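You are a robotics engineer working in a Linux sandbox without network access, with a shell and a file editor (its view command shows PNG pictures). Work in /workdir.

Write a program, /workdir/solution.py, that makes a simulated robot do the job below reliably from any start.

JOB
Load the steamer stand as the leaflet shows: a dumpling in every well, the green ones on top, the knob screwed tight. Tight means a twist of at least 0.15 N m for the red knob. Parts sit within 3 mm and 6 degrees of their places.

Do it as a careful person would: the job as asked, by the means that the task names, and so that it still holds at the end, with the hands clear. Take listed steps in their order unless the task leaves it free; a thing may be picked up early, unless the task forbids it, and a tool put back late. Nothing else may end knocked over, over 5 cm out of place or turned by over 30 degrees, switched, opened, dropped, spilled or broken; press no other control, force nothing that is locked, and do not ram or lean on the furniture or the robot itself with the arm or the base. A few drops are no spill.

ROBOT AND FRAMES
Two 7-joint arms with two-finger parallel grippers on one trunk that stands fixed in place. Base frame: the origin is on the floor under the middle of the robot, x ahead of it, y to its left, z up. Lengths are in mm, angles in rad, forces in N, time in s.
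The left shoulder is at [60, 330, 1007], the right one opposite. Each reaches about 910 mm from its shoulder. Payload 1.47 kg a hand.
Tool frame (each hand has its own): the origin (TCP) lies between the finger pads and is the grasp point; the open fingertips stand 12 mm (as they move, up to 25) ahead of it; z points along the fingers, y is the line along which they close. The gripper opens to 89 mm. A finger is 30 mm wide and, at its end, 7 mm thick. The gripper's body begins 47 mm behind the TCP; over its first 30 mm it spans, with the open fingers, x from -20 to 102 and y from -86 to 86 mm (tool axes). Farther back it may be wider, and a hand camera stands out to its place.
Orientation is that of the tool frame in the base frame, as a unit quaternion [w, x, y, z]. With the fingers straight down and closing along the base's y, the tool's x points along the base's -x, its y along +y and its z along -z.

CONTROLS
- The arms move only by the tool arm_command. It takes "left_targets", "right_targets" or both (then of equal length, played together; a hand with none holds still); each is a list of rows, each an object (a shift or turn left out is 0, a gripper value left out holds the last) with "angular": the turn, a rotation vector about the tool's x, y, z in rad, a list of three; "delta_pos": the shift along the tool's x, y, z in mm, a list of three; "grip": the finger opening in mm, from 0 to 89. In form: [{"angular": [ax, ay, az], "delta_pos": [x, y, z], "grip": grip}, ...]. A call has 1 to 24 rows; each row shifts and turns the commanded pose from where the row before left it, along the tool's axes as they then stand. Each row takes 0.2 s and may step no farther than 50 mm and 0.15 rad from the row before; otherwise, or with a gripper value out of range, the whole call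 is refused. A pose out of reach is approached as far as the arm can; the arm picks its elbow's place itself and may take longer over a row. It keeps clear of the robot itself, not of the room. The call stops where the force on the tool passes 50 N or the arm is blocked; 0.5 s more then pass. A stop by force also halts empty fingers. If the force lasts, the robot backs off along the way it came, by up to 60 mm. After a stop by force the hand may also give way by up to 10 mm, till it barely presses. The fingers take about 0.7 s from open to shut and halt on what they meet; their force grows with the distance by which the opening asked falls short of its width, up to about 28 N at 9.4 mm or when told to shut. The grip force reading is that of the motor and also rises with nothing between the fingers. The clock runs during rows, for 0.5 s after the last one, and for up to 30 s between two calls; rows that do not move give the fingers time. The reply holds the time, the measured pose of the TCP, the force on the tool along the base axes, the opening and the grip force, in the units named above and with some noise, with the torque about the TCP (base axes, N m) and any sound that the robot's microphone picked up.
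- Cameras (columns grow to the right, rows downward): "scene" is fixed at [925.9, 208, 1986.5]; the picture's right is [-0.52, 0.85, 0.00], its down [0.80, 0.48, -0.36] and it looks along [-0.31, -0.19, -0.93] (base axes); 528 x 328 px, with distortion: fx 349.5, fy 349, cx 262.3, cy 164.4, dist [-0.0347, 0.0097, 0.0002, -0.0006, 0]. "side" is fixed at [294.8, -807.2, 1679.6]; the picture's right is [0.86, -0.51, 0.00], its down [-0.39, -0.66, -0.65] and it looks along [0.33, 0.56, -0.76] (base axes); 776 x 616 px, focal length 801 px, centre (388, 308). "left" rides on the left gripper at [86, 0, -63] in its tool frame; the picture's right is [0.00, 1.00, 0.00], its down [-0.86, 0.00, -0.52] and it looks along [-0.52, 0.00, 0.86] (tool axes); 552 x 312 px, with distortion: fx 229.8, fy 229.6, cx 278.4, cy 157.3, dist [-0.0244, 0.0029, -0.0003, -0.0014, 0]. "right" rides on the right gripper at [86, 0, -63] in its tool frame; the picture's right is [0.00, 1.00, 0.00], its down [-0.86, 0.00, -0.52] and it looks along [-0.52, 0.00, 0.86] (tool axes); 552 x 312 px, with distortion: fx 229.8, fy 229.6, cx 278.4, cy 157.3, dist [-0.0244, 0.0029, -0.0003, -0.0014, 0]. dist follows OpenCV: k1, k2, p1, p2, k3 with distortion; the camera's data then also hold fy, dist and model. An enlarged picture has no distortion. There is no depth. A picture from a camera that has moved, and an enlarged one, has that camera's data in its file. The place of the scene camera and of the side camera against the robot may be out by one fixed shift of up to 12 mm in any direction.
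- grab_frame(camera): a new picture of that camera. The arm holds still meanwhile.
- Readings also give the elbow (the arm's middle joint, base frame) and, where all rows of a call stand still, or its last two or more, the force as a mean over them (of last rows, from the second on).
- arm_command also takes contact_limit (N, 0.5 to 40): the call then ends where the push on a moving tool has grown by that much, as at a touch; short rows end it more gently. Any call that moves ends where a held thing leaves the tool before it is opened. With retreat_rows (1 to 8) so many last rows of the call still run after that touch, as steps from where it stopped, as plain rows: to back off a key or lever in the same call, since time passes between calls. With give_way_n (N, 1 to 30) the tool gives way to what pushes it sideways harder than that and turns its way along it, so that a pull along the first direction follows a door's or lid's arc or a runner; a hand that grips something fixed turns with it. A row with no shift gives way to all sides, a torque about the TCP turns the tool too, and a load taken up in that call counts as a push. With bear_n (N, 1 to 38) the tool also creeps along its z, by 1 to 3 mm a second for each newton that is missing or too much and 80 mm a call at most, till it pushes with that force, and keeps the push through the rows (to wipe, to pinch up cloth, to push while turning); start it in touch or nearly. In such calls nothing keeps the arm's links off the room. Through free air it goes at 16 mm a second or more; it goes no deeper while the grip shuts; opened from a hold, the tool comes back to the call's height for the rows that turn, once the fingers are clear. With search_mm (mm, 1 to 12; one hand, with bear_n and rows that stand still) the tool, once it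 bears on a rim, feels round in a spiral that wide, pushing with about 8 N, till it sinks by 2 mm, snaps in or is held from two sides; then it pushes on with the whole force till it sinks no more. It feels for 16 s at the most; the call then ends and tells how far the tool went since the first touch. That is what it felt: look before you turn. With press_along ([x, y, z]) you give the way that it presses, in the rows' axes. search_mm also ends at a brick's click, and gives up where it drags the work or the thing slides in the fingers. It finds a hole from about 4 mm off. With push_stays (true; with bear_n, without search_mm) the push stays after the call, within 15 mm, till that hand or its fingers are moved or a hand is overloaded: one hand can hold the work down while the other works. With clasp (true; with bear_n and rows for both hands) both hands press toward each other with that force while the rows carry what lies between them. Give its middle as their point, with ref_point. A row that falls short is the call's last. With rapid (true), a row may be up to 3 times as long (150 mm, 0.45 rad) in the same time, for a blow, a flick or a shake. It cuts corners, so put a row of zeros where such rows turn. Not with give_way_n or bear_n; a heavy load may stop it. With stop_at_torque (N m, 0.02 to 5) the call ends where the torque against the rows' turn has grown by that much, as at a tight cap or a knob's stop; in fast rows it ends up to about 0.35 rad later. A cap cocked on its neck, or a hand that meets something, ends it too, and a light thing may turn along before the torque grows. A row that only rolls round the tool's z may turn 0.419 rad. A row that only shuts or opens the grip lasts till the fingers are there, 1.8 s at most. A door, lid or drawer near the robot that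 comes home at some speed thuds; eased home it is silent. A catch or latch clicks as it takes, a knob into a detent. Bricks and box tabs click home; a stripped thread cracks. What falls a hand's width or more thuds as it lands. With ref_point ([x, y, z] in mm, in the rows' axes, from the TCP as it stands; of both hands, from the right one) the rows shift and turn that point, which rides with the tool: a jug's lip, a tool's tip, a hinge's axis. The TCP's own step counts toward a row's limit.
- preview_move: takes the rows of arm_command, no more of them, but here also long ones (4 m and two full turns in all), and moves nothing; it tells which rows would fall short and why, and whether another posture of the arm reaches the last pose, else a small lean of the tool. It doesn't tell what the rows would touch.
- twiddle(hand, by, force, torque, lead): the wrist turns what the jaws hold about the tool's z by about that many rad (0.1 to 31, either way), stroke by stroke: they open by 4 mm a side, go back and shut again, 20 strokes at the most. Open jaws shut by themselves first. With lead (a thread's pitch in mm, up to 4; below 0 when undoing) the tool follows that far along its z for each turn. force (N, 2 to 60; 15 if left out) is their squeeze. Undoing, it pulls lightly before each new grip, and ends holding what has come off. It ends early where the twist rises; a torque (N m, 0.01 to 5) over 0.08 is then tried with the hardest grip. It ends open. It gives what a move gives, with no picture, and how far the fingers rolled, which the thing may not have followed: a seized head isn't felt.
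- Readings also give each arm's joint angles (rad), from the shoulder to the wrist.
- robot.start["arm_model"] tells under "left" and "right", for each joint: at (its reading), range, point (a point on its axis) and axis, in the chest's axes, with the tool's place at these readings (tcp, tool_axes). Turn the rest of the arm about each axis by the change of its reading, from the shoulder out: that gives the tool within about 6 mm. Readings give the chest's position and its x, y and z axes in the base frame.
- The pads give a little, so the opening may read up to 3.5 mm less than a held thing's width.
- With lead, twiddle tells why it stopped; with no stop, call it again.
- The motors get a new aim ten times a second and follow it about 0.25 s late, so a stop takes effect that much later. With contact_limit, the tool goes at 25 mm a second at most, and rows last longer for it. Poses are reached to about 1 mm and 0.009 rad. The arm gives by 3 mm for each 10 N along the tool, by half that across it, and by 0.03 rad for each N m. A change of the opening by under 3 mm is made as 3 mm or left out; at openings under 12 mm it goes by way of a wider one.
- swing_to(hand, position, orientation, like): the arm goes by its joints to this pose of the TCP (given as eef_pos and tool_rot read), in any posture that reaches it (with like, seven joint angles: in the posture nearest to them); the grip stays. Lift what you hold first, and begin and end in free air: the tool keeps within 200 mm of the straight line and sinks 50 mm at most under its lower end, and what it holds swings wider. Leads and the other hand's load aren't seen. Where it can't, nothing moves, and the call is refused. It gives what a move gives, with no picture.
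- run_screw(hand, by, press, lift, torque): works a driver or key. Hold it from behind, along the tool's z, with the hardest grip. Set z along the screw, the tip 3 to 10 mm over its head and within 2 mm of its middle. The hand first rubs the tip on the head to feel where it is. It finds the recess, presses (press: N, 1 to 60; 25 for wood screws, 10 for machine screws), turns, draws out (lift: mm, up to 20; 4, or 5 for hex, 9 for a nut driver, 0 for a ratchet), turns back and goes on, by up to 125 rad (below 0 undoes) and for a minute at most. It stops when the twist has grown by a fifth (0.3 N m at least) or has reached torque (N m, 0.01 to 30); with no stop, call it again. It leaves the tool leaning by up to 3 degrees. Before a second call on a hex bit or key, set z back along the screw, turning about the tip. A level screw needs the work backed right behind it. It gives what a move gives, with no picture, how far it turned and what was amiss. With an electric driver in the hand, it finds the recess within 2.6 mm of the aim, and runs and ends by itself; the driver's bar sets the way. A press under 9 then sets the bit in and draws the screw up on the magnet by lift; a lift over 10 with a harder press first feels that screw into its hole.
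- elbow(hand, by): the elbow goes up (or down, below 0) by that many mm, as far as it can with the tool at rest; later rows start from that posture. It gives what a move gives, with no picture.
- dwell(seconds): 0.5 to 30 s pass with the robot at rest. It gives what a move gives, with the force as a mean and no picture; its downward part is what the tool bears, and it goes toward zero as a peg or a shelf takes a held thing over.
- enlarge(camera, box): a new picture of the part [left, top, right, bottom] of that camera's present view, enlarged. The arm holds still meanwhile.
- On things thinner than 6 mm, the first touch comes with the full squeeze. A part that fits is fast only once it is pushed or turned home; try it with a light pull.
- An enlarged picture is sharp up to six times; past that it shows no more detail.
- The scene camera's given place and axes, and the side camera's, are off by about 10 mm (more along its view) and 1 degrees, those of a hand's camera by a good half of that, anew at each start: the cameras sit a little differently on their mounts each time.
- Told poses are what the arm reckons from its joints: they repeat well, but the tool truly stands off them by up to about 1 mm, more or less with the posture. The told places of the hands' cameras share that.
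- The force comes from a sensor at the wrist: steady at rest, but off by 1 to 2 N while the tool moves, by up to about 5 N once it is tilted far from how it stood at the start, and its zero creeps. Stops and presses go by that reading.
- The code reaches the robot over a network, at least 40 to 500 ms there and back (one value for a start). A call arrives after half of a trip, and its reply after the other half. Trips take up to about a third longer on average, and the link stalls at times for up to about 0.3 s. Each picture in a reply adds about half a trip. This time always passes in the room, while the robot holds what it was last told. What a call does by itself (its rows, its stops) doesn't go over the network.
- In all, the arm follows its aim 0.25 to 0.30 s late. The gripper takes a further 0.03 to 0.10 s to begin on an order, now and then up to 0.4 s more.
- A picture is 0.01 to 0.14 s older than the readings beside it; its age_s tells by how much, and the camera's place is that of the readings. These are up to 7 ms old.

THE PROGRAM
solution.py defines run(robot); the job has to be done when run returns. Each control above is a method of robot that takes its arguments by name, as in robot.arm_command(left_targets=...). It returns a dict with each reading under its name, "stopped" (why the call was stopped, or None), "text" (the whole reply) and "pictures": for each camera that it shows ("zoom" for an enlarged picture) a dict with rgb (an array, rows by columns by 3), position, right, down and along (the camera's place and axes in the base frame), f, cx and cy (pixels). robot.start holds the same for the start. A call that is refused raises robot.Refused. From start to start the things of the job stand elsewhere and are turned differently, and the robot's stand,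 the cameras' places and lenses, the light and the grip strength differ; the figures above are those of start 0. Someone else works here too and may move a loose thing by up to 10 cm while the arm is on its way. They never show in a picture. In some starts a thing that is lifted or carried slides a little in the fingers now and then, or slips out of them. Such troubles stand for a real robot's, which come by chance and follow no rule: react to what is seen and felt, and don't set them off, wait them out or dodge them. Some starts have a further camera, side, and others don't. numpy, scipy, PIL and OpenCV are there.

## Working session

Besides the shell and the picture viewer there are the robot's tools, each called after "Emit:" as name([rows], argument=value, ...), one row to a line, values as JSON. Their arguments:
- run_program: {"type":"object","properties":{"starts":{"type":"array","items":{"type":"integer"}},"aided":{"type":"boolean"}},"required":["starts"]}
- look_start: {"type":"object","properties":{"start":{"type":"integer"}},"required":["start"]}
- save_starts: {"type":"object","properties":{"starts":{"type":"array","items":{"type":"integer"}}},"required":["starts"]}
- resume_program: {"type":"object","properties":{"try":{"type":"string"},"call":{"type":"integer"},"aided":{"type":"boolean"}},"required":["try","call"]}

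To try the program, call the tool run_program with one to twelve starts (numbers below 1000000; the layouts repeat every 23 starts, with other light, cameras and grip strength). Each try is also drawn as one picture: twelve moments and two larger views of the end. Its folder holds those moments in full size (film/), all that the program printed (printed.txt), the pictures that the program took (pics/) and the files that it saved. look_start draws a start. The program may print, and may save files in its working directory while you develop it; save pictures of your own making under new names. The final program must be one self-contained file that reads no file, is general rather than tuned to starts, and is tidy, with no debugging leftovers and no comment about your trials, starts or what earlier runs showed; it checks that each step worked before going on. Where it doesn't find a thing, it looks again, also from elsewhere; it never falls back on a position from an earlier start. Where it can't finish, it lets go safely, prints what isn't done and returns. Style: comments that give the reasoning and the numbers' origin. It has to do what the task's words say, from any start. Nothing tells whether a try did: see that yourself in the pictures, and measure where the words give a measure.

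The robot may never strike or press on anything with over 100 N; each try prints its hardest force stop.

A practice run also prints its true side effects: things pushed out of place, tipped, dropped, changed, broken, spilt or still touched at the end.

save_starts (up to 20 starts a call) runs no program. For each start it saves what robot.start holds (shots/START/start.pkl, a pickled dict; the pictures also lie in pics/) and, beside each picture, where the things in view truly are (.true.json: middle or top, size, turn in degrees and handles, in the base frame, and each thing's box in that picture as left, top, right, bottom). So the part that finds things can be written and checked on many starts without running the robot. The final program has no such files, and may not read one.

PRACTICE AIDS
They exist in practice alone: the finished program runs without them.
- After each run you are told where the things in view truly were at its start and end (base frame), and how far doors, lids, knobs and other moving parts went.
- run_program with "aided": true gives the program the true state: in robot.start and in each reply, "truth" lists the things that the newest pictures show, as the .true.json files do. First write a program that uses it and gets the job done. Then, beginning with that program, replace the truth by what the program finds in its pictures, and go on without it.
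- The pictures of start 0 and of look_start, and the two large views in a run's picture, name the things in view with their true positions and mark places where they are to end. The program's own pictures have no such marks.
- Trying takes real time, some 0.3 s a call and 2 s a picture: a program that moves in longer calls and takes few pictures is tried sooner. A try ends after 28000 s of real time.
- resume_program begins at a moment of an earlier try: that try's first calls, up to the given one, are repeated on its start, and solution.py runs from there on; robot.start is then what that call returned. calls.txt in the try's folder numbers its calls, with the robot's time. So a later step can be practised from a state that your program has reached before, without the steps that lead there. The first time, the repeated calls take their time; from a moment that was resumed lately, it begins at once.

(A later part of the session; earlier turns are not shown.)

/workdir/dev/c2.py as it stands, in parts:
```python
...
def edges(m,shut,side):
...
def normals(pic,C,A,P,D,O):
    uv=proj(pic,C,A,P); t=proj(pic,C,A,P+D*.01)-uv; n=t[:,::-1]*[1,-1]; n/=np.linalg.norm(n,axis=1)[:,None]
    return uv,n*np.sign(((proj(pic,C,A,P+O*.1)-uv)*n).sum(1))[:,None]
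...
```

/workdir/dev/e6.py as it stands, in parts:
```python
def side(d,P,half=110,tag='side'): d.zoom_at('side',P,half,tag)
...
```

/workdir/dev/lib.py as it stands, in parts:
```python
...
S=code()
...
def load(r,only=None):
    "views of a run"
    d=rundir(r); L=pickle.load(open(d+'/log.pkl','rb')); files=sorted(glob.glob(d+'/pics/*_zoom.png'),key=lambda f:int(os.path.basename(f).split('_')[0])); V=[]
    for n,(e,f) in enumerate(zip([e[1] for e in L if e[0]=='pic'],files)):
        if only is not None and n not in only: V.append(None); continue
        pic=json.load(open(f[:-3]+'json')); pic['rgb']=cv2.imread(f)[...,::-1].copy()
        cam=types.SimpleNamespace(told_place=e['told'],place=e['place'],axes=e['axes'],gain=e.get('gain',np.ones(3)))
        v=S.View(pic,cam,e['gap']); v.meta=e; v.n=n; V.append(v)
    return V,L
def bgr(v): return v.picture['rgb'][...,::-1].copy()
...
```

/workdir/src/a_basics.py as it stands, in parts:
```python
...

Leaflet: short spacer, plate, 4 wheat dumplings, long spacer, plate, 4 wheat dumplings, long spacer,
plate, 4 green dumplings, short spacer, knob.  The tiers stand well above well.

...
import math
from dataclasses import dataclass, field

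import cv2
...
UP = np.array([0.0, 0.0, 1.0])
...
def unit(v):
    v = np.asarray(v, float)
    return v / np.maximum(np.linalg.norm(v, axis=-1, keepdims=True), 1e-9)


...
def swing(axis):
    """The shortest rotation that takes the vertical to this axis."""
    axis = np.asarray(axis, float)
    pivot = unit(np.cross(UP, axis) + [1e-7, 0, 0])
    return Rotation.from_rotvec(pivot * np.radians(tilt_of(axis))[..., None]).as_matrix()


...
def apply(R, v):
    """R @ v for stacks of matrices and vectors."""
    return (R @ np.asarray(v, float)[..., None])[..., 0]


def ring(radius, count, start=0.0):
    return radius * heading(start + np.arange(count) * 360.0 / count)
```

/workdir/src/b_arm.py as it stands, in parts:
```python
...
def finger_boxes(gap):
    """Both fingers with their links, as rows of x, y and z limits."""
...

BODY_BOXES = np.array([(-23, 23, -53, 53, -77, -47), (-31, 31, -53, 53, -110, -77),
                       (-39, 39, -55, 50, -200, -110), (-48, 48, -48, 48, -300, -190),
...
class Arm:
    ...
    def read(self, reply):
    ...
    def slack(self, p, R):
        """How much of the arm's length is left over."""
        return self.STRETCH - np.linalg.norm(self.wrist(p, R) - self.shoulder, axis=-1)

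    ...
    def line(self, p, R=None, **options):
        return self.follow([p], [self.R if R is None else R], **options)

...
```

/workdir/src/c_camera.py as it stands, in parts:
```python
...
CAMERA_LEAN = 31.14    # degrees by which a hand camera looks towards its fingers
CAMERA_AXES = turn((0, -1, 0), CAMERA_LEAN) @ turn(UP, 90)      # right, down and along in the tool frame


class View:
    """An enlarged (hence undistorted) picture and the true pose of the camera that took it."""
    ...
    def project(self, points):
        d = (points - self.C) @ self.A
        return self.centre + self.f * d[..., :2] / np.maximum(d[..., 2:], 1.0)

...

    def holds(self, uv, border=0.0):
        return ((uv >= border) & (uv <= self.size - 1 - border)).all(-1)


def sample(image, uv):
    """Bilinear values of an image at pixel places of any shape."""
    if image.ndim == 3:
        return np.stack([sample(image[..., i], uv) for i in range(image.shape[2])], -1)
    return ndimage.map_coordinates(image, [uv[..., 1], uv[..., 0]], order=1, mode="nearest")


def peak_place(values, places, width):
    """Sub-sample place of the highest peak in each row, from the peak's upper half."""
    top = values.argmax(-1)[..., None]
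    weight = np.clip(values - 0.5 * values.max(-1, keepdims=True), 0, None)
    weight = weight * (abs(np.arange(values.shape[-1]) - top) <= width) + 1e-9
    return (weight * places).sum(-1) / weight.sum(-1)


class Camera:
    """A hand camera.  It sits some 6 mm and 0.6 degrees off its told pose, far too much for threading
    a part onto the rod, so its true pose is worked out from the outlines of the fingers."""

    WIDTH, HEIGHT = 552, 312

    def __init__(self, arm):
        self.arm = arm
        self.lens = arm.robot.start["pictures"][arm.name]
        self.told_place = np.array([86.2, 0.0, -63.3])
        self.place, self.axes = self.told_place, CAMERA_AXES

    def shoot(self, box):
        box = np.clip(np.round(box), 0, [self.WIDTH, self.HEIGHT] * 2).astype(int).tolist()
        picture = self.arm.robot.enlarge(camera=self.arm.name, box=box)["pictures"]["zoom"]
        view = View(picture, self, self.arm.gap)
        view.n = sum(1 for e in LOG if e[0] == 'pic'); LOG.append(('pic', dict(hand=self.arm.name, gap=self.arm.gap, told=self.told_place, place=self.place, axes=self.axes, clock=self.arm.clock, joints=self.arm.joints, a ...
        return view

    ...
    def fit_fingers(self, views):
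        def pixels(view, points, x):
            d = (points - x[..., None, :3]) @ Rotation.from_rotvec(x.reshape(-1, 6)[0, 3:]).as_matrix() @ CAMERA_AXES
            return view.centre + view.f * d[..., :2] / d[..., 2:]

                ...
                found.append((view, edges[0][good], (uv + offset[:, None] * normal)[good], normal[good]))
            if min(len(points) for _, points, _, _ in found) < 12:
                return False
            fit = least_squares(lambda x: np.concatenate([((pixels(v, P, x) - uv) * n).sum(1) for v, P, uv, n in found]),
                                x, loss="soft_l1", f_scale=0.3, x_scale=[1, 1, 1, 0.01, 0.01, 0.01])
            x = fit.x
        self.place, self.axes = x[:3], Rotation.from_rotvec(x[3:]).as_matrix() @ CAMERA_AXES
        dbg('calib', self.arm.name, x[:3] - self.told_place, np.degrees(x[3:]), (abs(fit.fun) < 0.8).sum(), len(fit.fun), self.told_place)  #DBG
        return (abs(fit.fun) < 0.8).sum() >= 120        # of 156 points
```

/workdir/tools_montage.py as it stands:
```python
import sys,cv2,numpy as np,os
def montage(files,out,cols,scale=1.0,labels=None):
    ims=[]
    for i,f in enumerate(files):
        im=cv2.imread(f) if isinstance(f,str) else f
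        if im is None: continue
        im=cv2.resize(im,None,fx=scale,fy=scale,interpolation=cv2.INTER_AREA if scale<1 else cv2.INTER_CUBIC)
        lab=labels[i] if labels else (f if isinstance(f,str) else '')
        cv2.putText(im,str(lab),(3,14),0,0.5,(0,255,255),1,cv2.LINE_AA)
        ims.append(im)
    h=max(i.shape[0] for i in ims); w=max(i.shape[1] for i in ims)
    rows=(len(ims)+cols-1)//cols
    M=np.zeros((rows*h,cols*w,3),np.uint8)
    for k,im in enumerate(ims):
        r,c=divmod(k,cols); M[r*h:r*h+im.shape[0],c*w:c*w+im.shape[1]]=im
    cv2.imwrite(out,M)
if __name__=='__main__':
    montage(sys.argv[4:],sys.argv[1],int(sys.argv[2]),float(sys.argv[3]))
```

View /workdir/tmp/m1.png

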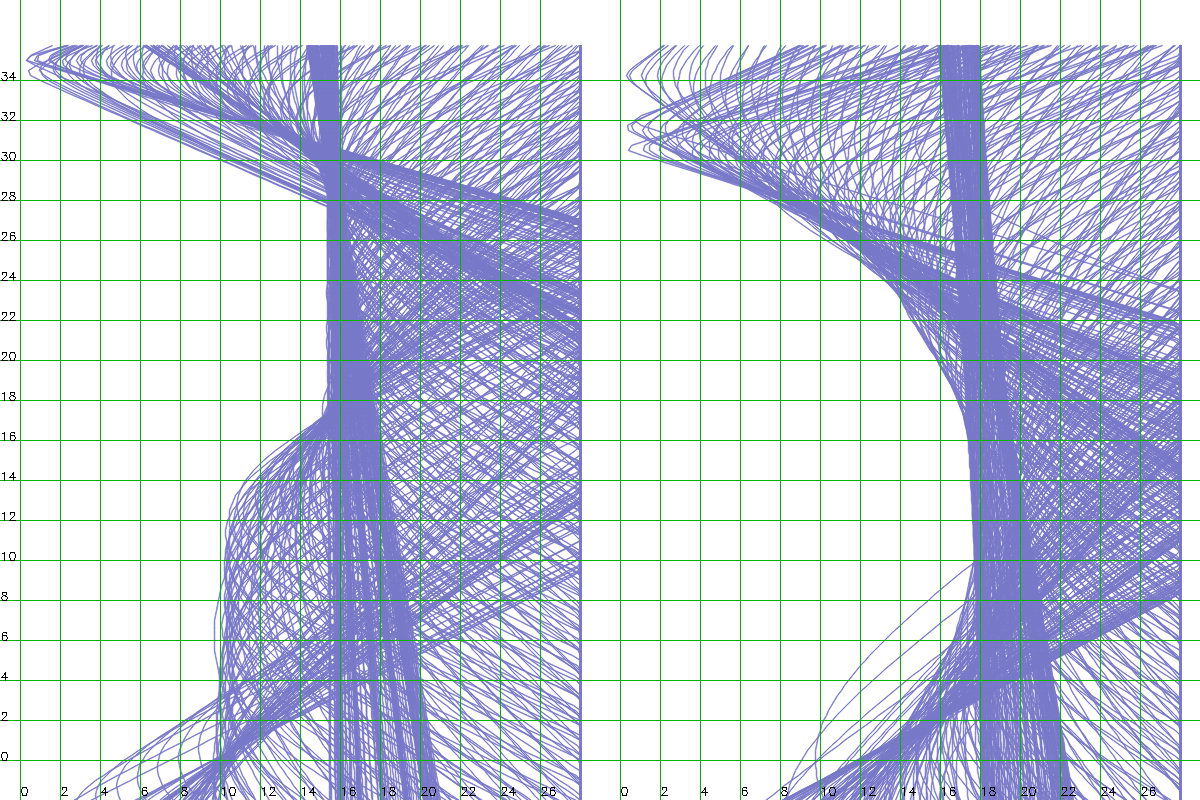

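```bash
cd /workdir && python3 - <<'E'
import re
s=open('src/a_basics.py').read()
s=s.replace("from dataclasses import dataclass, field\n","from dataclasses import dataclass, replace\nfrom functools import cached_property\n")
open('src/a_basics.py','w').write(s)
s=open('src/c_camera.py').read()
s=s.replace('''    def holds(self, uv, border=0.0):
        return ((uv >= border) & (uv <= self.size - 1 - border)).all(-1)
''','''    def holds(self, uv, border=0.0):
        return ((uv >= border) & (uv <= self.size - 1 - border)).all(-1)

    def shows(self, uv, border=3.0):
        """Which of these pixels lie in the picture and clear of the fingers."""
        return self.holds(uv, border) & (sample(self.fingers, uv) < 0.5)

    @cached_property
    def fingers(self):
        mask = np.zeros(self.rgb.shape[:2], np.float32)
        for box in finger_boxes(self.gap + self.camera.pad_give) + [-2, 2, -0.5, 0.5, 0, 0.5]:
            uv = self.project(self.tool_p + corners(box) @ self.tool_R.T)
            cv2.fillConvexPoly(mask, cv2.convexHull(np.clip(uv, -3e4, 3e4).astype(np.int32)), 1)
        return mask

    @cached_property
    def raw_tone(self):
        red, green, blue = np.moveaxis(np.log(self.rgb + 4), -1, 0)
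        return np.dstack([red - green, blue - green, green])

    @cached_property
    def tone(self):
        """Log of red/green, of blue/green and of green, each less the board's: free of cast and exposure."""
        return self.raw_tone - self.camera.tint.astype(np.float32)

    @cached_property
    def contrast(self):
        """Change of tone across two pixels."""
        steps = [cv2.Sobel(self.raw_tone, -1, *d, scale=0.25) * TONE_WEIGHTS for d in ((1, 0), (0, 1))]
        return np.sqrt((np.square(steps)).sum((0, 3)))
''')
s=s.replace('''    if image.ndim == 3:
        return np.stack([sample(image[..., i], uv) for i in range(image.shape[2])], -1)
    return ndimage.map_coordinates(image, [uv[..., 1], uv[..., 0]], order=1, mode="nearest")
''','''    flat = uv.reshape(-1, 2).astype(np.float32)
    padded = np.pad(flat, ((0, 256 - len(flat) % 256), (0, 0))).reshape(-1, 256, 2)       # remap wants a picture
    values = cv2.remap(image, padded, None, cv2.INTER_LINEAR, borderMode=cv2.BORDER_REPLICATE)
    return values.reshape(-1, *image.shape[2:])[:len(flat)].reshape(uv.shape[:-1] + image.shape[2:])
''')
s=s.replace('''# right, down and along in the tool frame
''','''# right, down and along in the tool frame
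TONE_WEIGHTS = np.float32([2, 2, 1])       # hue tells more of an edge than brightness does
''')
s=s.replace('''    WIDTH, HEIGHT = 552, 312
''','''    WIDTH, HEIGHT = 552, 312
    pad_give = 1.5
''')
s=s.replace("self.place, self.axes = self.told_place, CAMERA_AXES\n","self.place, self.axes = self.told_place, CAMERA_AXES\n        self.tint = np.array([0.3, -0.3, 4.4])      # the board's tone, until it has been measured\n")
s=s.replace("axes=self.axes, clock","axes=self.axes, tint=self.tint, clock")
s=s.replace(">= 120        # of 156",">= 100        # of 156")
open('src/c_camera.py','w').write(s)
s=open('src/b_arm.py').read()
s=s.replace('''BODY_BOXES = np''','''def corners(boxes):
    return np.stack([boxes[..., [i, 2 + j, 4 + k]] for i in (0, 1) for j in (0, 1) for k in (0, 1)], -2)


BODY_BOXES = np''')
open('src/b_arm.py','w').write(s)
s=open('dev/lib.py').read()
s=s.replace("gain=e.get('gain',np.ones(3))","tint=e.get('tint',np.array([.3,-.3,4.4])),pad_give=1.5")
s+='''
def draw(im,v,thing,col=(0,255,255),k=1):
    P,uv,n=S.outline(v,thing)
    for p in uv: cv2.circle(im,tuple((((p+.5)*k-.5)*16).round().astype(int)),10,col,-1,cv2.LINE_AA,4)
    a=(v.project(np.array([thing.centre,thing.centre+thing.axis*15]))*k).astype(int); cv2.line(im,tuple(a[0]),tuple(a[1]),col,1,cv2.LINE_AA)
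    return im
'''
open('dev/lib.py','w').write(s)
E
cat > src/d_shapes.py <<'E'
# ----------------------------------------------------------------------------------------------
# The parts, and how their outlines are fitted to pictures
# ----------------------------------------------------------------------------------------------
# Colours, as tests on View.tone: a is redness, b blueness and l lightness, all 0 for the board.
def is_wheat(a, b, l):
    return (a > -0.27) & (a < -0.09) & (a + b > -0.10) & (a + b < 0.08) & (l > -0.35)


def is_green(a, b, l):
    return (a < -0.33) & (a + b < -0.40)


def is_brass(a, b, l):
    return (b < -0.42) & (a > -0.22) & (a < 0.45)


def is_black(a, b, l):
    return (l < -0.05) & (a < -0.14) & (a + b > -0.08) | (l < -1.2) & (a + b > -0.3) & (a < 0.3)


def is_red(a, b, l):
    return (a > 0.40) & (b < 0.30 + 0.15 * a)


def is_steel(a, b, l):
    return (a < -0.13) & (b > 0.15) & (a + b > -0.07) & (l > -0.2)


def is_cloth(a, b, l):
    return (a < -0.10) & (a > -0.40) & (a + b < -0.06)


def is_wood(a, b, l):
    return (a > -0.13) & (a < 0.22) & (abs(b) < 0.30)


@dataclass(eq=False)
class Kind:
    """A part of round section.  Each piece is a convex profile of (radius, height) pairs."""
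    name: str
    pieces: list
    colour: object = None

    def __post_init__(self):
        self.radius, self.height = np.concatenate(self.pieces).max(0)
        self.rings = [np.concatenate([ring(r, 48) + UP * (h - self.height / 2) for r, h in piece])
                      for piece in self.pieces]


BUN = [[(11, 0), (15.5, 3), (18.9, 8), (18.9, 13), (17, 19), (13, 25), (7, 28.3), (0, 29)]]
WHEAT, GREEN = Kind("wheat dumpling", BUN, is_wheat), Kind("green dumpling", BUN, is_green)
SHORT = Kind("short spacer", [[(10, 0), (10, 22)]], is_black)
LONG = Kind("long spacer", [[(10, 0), (10, 38)]], is_brass)
KNOB = Kind("knob", [[(10.6, 0), (10.6, 17)], [(16, 17), (16, 28.5), (14.5, 30)]], is_red)


@dataclass(eq=False)
class Thing:
    kind: Kind
    centre: np.ndarray         # half way up its axis
    axis: np.ndarray
    match: float = 0.0         # the share of its outline that the pictures bore out

    def depth(self):
        """How far it reaches below its centre."""
        return -(np.concatenate(self.kind.rings) @ swing(self.axis)[2]).min()


def outline(view, thing, count=72):
    """Visible points on a thing's silhouette: in space, in the picture, and their outward normals."""
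    hulls, rows, frame = [], [], swing(thing.axis)
    for rings in thing.kind.rings:
        points = thing.centre + rings @ frame.T
        uv = view.project(points)
        order = cv2.convexHull(uv.astype(np.float32), returnPoints=False)[:, 0]
        hulls.append(np.c_[points, uv][np.r_[order, order[0]]])
    for hull in hulls:
        steps = np.diff(hull, axis=0)
        along = np.r_[0, np.cumsum(np.hypot(steps[:, 3], steps[:, 4]) + 1e-6)]
        t = (np.arange(count) + 0.5) / count * along[-1]
        i = np.searchsorted(along, t) - 1
        row = np.c_[hull[i] + steps[i] * ((t - along[i]) / np.diff(along)[i])[:, None], unit(steps[i][:, [4, 3]] * [1, -1])]
        for other in hulls:
            if other is not hull:
                contour = other[:, 3:].astype(np.float32)
                row = row[[cv2.pointPolygonTest(contour, tuple(uv), True) < -1 for uv in row[:, 3:5]]]
        rows.append(row)
    rows = np.concatenate(rows)
    rows = rows[view.shows(rows[:, 3:5])]
    return rows[:, :3], rows[:, 3:5], rows[:, 5:]


def seek_edges(view, kind, uv, normal, scale, reach):
    """Along each normal, the likeliest edge within `reach` mm: its offset in mm and its strength, 0..1."""
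    t = np.arange(-math.ceil(reach * scale) - 3, math.ceil(reach * scale) + 3.1, 0.5)
    lines = uv[:, None] + t[:, None] * normal[:, None]
    aside = normal[:, None, ::-1] * [1, -1]
    tone = sum(sample(view.tone, lines + k * aside) for k in (-1, 0, 1)) / 3
    step = np.linalg.norm((tone[:, 4:] - tone[:, :-4]) * TONE_WEIGHTS, axis=-1)
    strength, t = step / (step + 0.15), t[2:-2]
    score = strength - 0.05 * abs(t) / (reach * scale)
    if kind.colour:
        inside = kind.colour(*np.moveaxis(tone[:, 2:-2], -1, 0))
        score += np.cumsum(np.where(inside, 0.5, -0.15 if kind is WHEAT else -0.5), 1) * 0.25 / scale
    if kind is WHEAT:      # it is as pale as flour and cloth, but smooth: its edge is the first from inside
        score[:, 7:] -= np.maximum.accumulate(strength, 1)[:, :-7]
    best = score.argmax(1)
    near = abs(np.arange(len(t)) - best[:, None]) <= 4
    # Halfway up a step is found in plain intensities; logarithms would pull it towards the dark side.
    plain = sample(view.rgb, lines)
    rise = np.linalg.norm(plain[:, 3:-1] - plain[:, 1:-3], axis=-1)
    return peak_place(rise * near, t, 4) / scale, (strength * near).max(1)


def fit_outline(views, guess, slack, reaches=(4, 2.5, 1.5, 1.5)):
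    """Move and tilt a thing until its silhouettes lie on the pictures' edges.

    `slack` says how far it may plausibly be from the guess: mm along x, y and z, then degrees of tilt."""
    thing = replace(guess, match=0.0)
    firmness = 1 / np.r_[slack[:3], [math.radians(slack[3])] * 3]
    for reach in reaches:
        rows, offsets, weights = [], [], []
        for view in views:
            points, uv, normal = outline(view, thing)
            if len(uv) >= 12:
                scale = float(view.scale(thing.centre))
                offset, strength = seek_edges(view, thing.kind, uv, normal, scale, reach)
                out = np.c_[normal, -((uv - view.centre) * normal).sum(1) / view.f] @ view.A.T
                out *= (view.scale(points) / scale)[:, None]
                rows.append(np.c_[out, np.cross(points - thing.centre, out)])
                offsets.append(offset)
                weights.append(np.clip((strength - 0.25) / 0.2, 0, 1))
        if not rows:
            return thing
        rows, offsets, weights = map(np.concatenate, (rows, offsets, weights))
        strayed = np.r_[thing.centre - guess.centre, np.cross(guess.axis, thing.axis)]
        x = np.zeros(6)
        for spread in np.maximum(reach * np.array([1, 0.5, 0.3, 0.2, 0.2]), 0.3):
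            w = weights / (1 + ((offsets - rows @ x) / spread) ** 2) ** 2       # edge points err by about 1 mm
            x = np.linalg.solve(rows.T @ (w[:, None] * rows) + np.diag(firmness ** 2 + [0, 0, 0, 3, 3, 3]),
                                rows.T @ (w * offsets) - firmness ** 2 * strayed)
        thing = Thing(thing.kind, thing.centre + x[:3], Rotation.from_rotvec(x[3:]).apply(thing.axis),
                      (weights / (1 + ((offsets - rows @ x) / 0.6) ** 4)).mean())
    return thing


E
cat > dev/prof2.py <<'E'
from lib import *
from scipy.optimize import least_squares
V,L=load('016')
ref=np.median(V[11].raw_tone[:80].reshape(-1,3),0); print(ref)
for v in V: v.camera.tint=ref
ims=[]
for kind,idx,c in((S.KNOB,(3,4,5,6),(472.4,-278.2,784)),(S.WHEAT,(7,8,9,10),(488,-152,783.5)),(S.SHORT,(11,12,13),(521,-64,780))):
    W=[V[i] for i in idx]; g=S.Thing(kind,np.array(c,float),S.UP)
    t=S.fit_outline(W,g,(10,10,10,30)); print(t.centre,t.axis,t.match)
    for v in W:
        u=S.fit_outline([v],g,(10,10,.05,.1)); print('   ',u.centre,u.match)
        ims.append(draw(cv2.resize(bgr(v),None,fx=1.5,fy=1.5),v,t,k=1.5))
    # profile residual by height
    R=[]
    for v in W:
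        P,uv,n=S.outline(v,t,200); o,s=S.seek_edges(v,kind,uv,n,float(v.scale(t.centre)),1.5); h=(P-t.centre)@t.axis+kind.height/2
        out=np.c_[n,-((uv-v.centre)*n).sum(1)/v.f]@v.A.T; R.append(np.c_[np.degrees(np.arcsin(S.unit(out)[:,2])),o])
    R=np.concatenate(R); print([(a,np.median(R[abs(R[:,0]-a)<5,1]).round(2).item()) for a in range(-60,70,10) if (abs(R[:,0]-a)<5).any()])
montage(ims,'tmp/m1.png',4)
E
python3 dev/prof2.py
```

```text
[ 0.28 -0.34  4.37]
[ 472.6  -278.27  784.5 ] [-0.01  0.01  1.  ] 0.8363514820495009
    [ 472.34 -278.26  784.  ] 0.8368021172030384
    [ 472.19 -278.69  784.  ] 0.9042300849046172
    [ 473.74 -280.2   784.  ] 0.81452522148895
    [ 473.18 -278.32  784.  ] 0.8434854455779878
[(-60, -0.18), (-50, 0.09), (-40, 0.02), (-30, -0.07), (-20, -0.18), (-10, -0.3), (0, -0.27), (10, -0.41), (20, -0.42), (30, -0.32), (40, -0.14), (50, -0.03), (60, -0.02)]
[ 487.86 -150.62  784.03] [-0.06  0.09  0.99] 0.7909341489732422
    [ 488.14 -150.95  783.5 ] 0.929991224968307
    [ 487.81 -151.8   783.5 ] 0.7623055950600254
    [ 488.12 -150.98  783.5 ] 0.6014166621438596
    [ 488.71 -151.03  783.5 ] 0.6863997152028282
[(-60, -0.04), (-50, 0.11), (-40, 0.17), (-30, 0.09), (-20, -0.38), (-10, -0.36), (0, -0.0), (10, 0.13), (20, 0.35), (30, 0.22), (40, 0.33), (50, -0.18), (60, -0.1)]
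[521.51 -64.2  780.57] [0.01 0.   1.  ] 0.8833413559785941
    [521.5  -64.17 780.  ] 0.9775787321821454
    [522.14 -65.1  780.  ] 0.849043597492111
    [522.53 -64.43 780.  ] 0.8189835384801426
[(-60, 0.14), (-50, 0.0), (-40, -0.03), (-30, -0.04), (-20, -0.63), (-10, -1.71), (0, -0.09), (10, 0.0), (20, -0.01), (30, 0.01), (40, -0.03), (50, 0.04), (60, 0.09)]
```

View /workdir/tmp/m1.png

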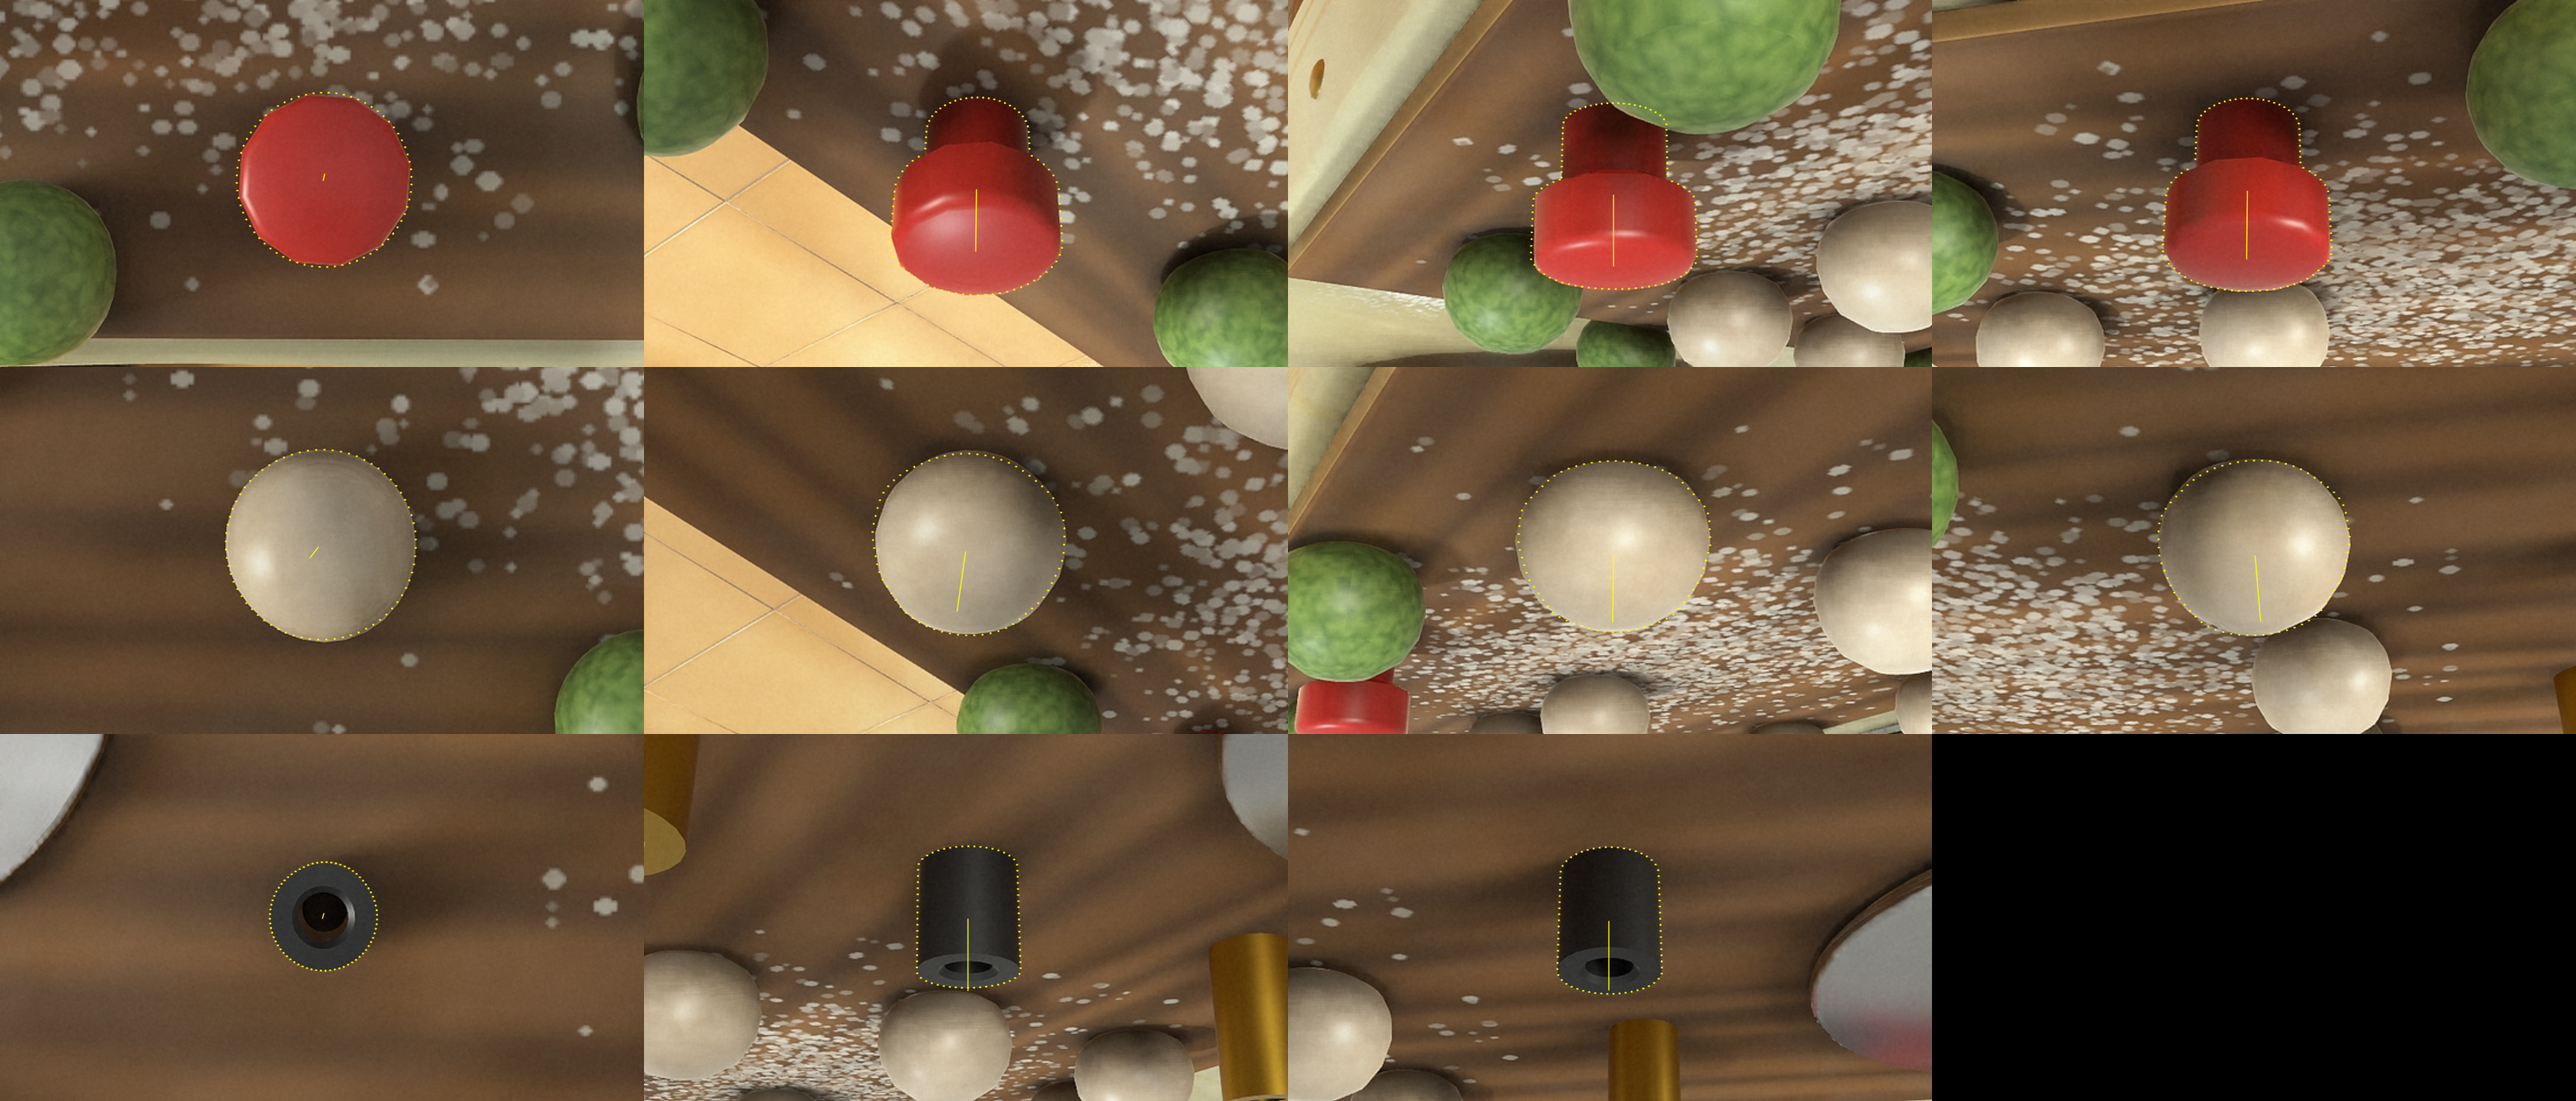

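```bash
cd /workdir && cat > dev/prof3.py <<'E'
from lib import *
from scipy.optimize import least_squares
V,L=load('016')
ref=np.median(V[11].raw_tone[:80].reshape(-1,3),0)
for v in V: v.camera.tint=ref
W=[V[i] for i in (7,8,9,10)]; E=[]
for v in W:
    t=S.fit_outline([v],S.Thing(S.WHEAT,np.array([488,-151,784.]),S.UP),(10,10,.05,.1))
    P,uv,n=S.outline(v,t,160); s=float(v.scale(t.centre)); o,st=S.seek_edges(v,S.WHEAT,uv,n,s,2); E.append(((uv+n*(o*s)[:,None])[st>.4],s))
def res(x):
    prof=[(x[0],0),*x[1:-9].reshape(-1,2),(0,29)]; out=[]
    for v,(e,s),xy in zip(W,E,x[-8:].reshape(4,2)):
        P=np.concatenate([S.ring(r,96)+S.UP*h for r,h in prof])+[*xy,x[-9]]
        H=cv2.convexHull(v.project(P).astype(np.float32)); out+=[cv2.pointPolygonTest(H,tuple(p),True)/s for p in e]
    return np.r_[out,(x[-8:].reshape(4,2)-x[-8:].reshape(4,2).mean(0)).ravel()*.5,(x[-9]-769.5)*2]
x=np.r_[11,16,3,18.9,9,18.7,15,15.5,22,10,27,769.5,[488,-151]*4]
r=least_squares(res,x,loss='soft_l1',f_scale=.15,diff_step=None,jac=lambda x:np.stack([(res(x+d*.03)-res(x-d*.03))/.06 for d in np.eye(len(x))],1),max_nfev=40)
print(r.x,np.median(abs(r.fun)))
E
python3 dev/prof3.py
```

```text
[   8.73   15.54    3.9    18.31    9.33   18.58   16.76   14.57   24.63    8.51   28.91  769.51  488.31 -151.05  489.2  -150.05  486.39 -148.26  485.68 -150.56] 0.13486970917625862
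```

```bash
cd /workdir && sed -i 's/ravel()\*.5,/ravel()*6,/' dev/prof3.py && sed -i 's/^r=least_squares(res,x,loss=.soft_l1.,f_scale=.15/r=least_squares(res,x,loss="soft_l1",f_scale=.4/' dev/prof3.py && cat >> dev/prof3.py <<'E'
x=r.x; prof=[(x[0],0),*x[1:-9].reshape(-1,2),(0,29)]; K=S.Kind('w',[prof],S.is_wheat); ims=[]
for v,(e,s),xy in zip(W,E,x[-8:].reshape(4,2)):
    im=cv2.resize(bgr(v),None,fx=3,fy=3,interpolation=cv2.INTER_CUBIC); draw(im,v,S.Thing(K,np.r_[xy,x[-9]+14.5],S.UP),k=3)
    for p in e: cv2.circle(im,tuple(((p+.5)*3).astype(int)),1,(0,0,255),-1)
    ims.append(im[150:800,500:1150])
montage(ims,'tmp/m1.png',4,.75)
E
python3 dev/prof3.py
```

```text
[  11.96   15.93    2.54   18.91    8.87   18.63   16.01   14.79   23.39    8.38   27.99  769.51  488.18 -151.07  488.14 -151.24  488.03 -151.14  488.09 -151.04] 0.1692735110928148
```

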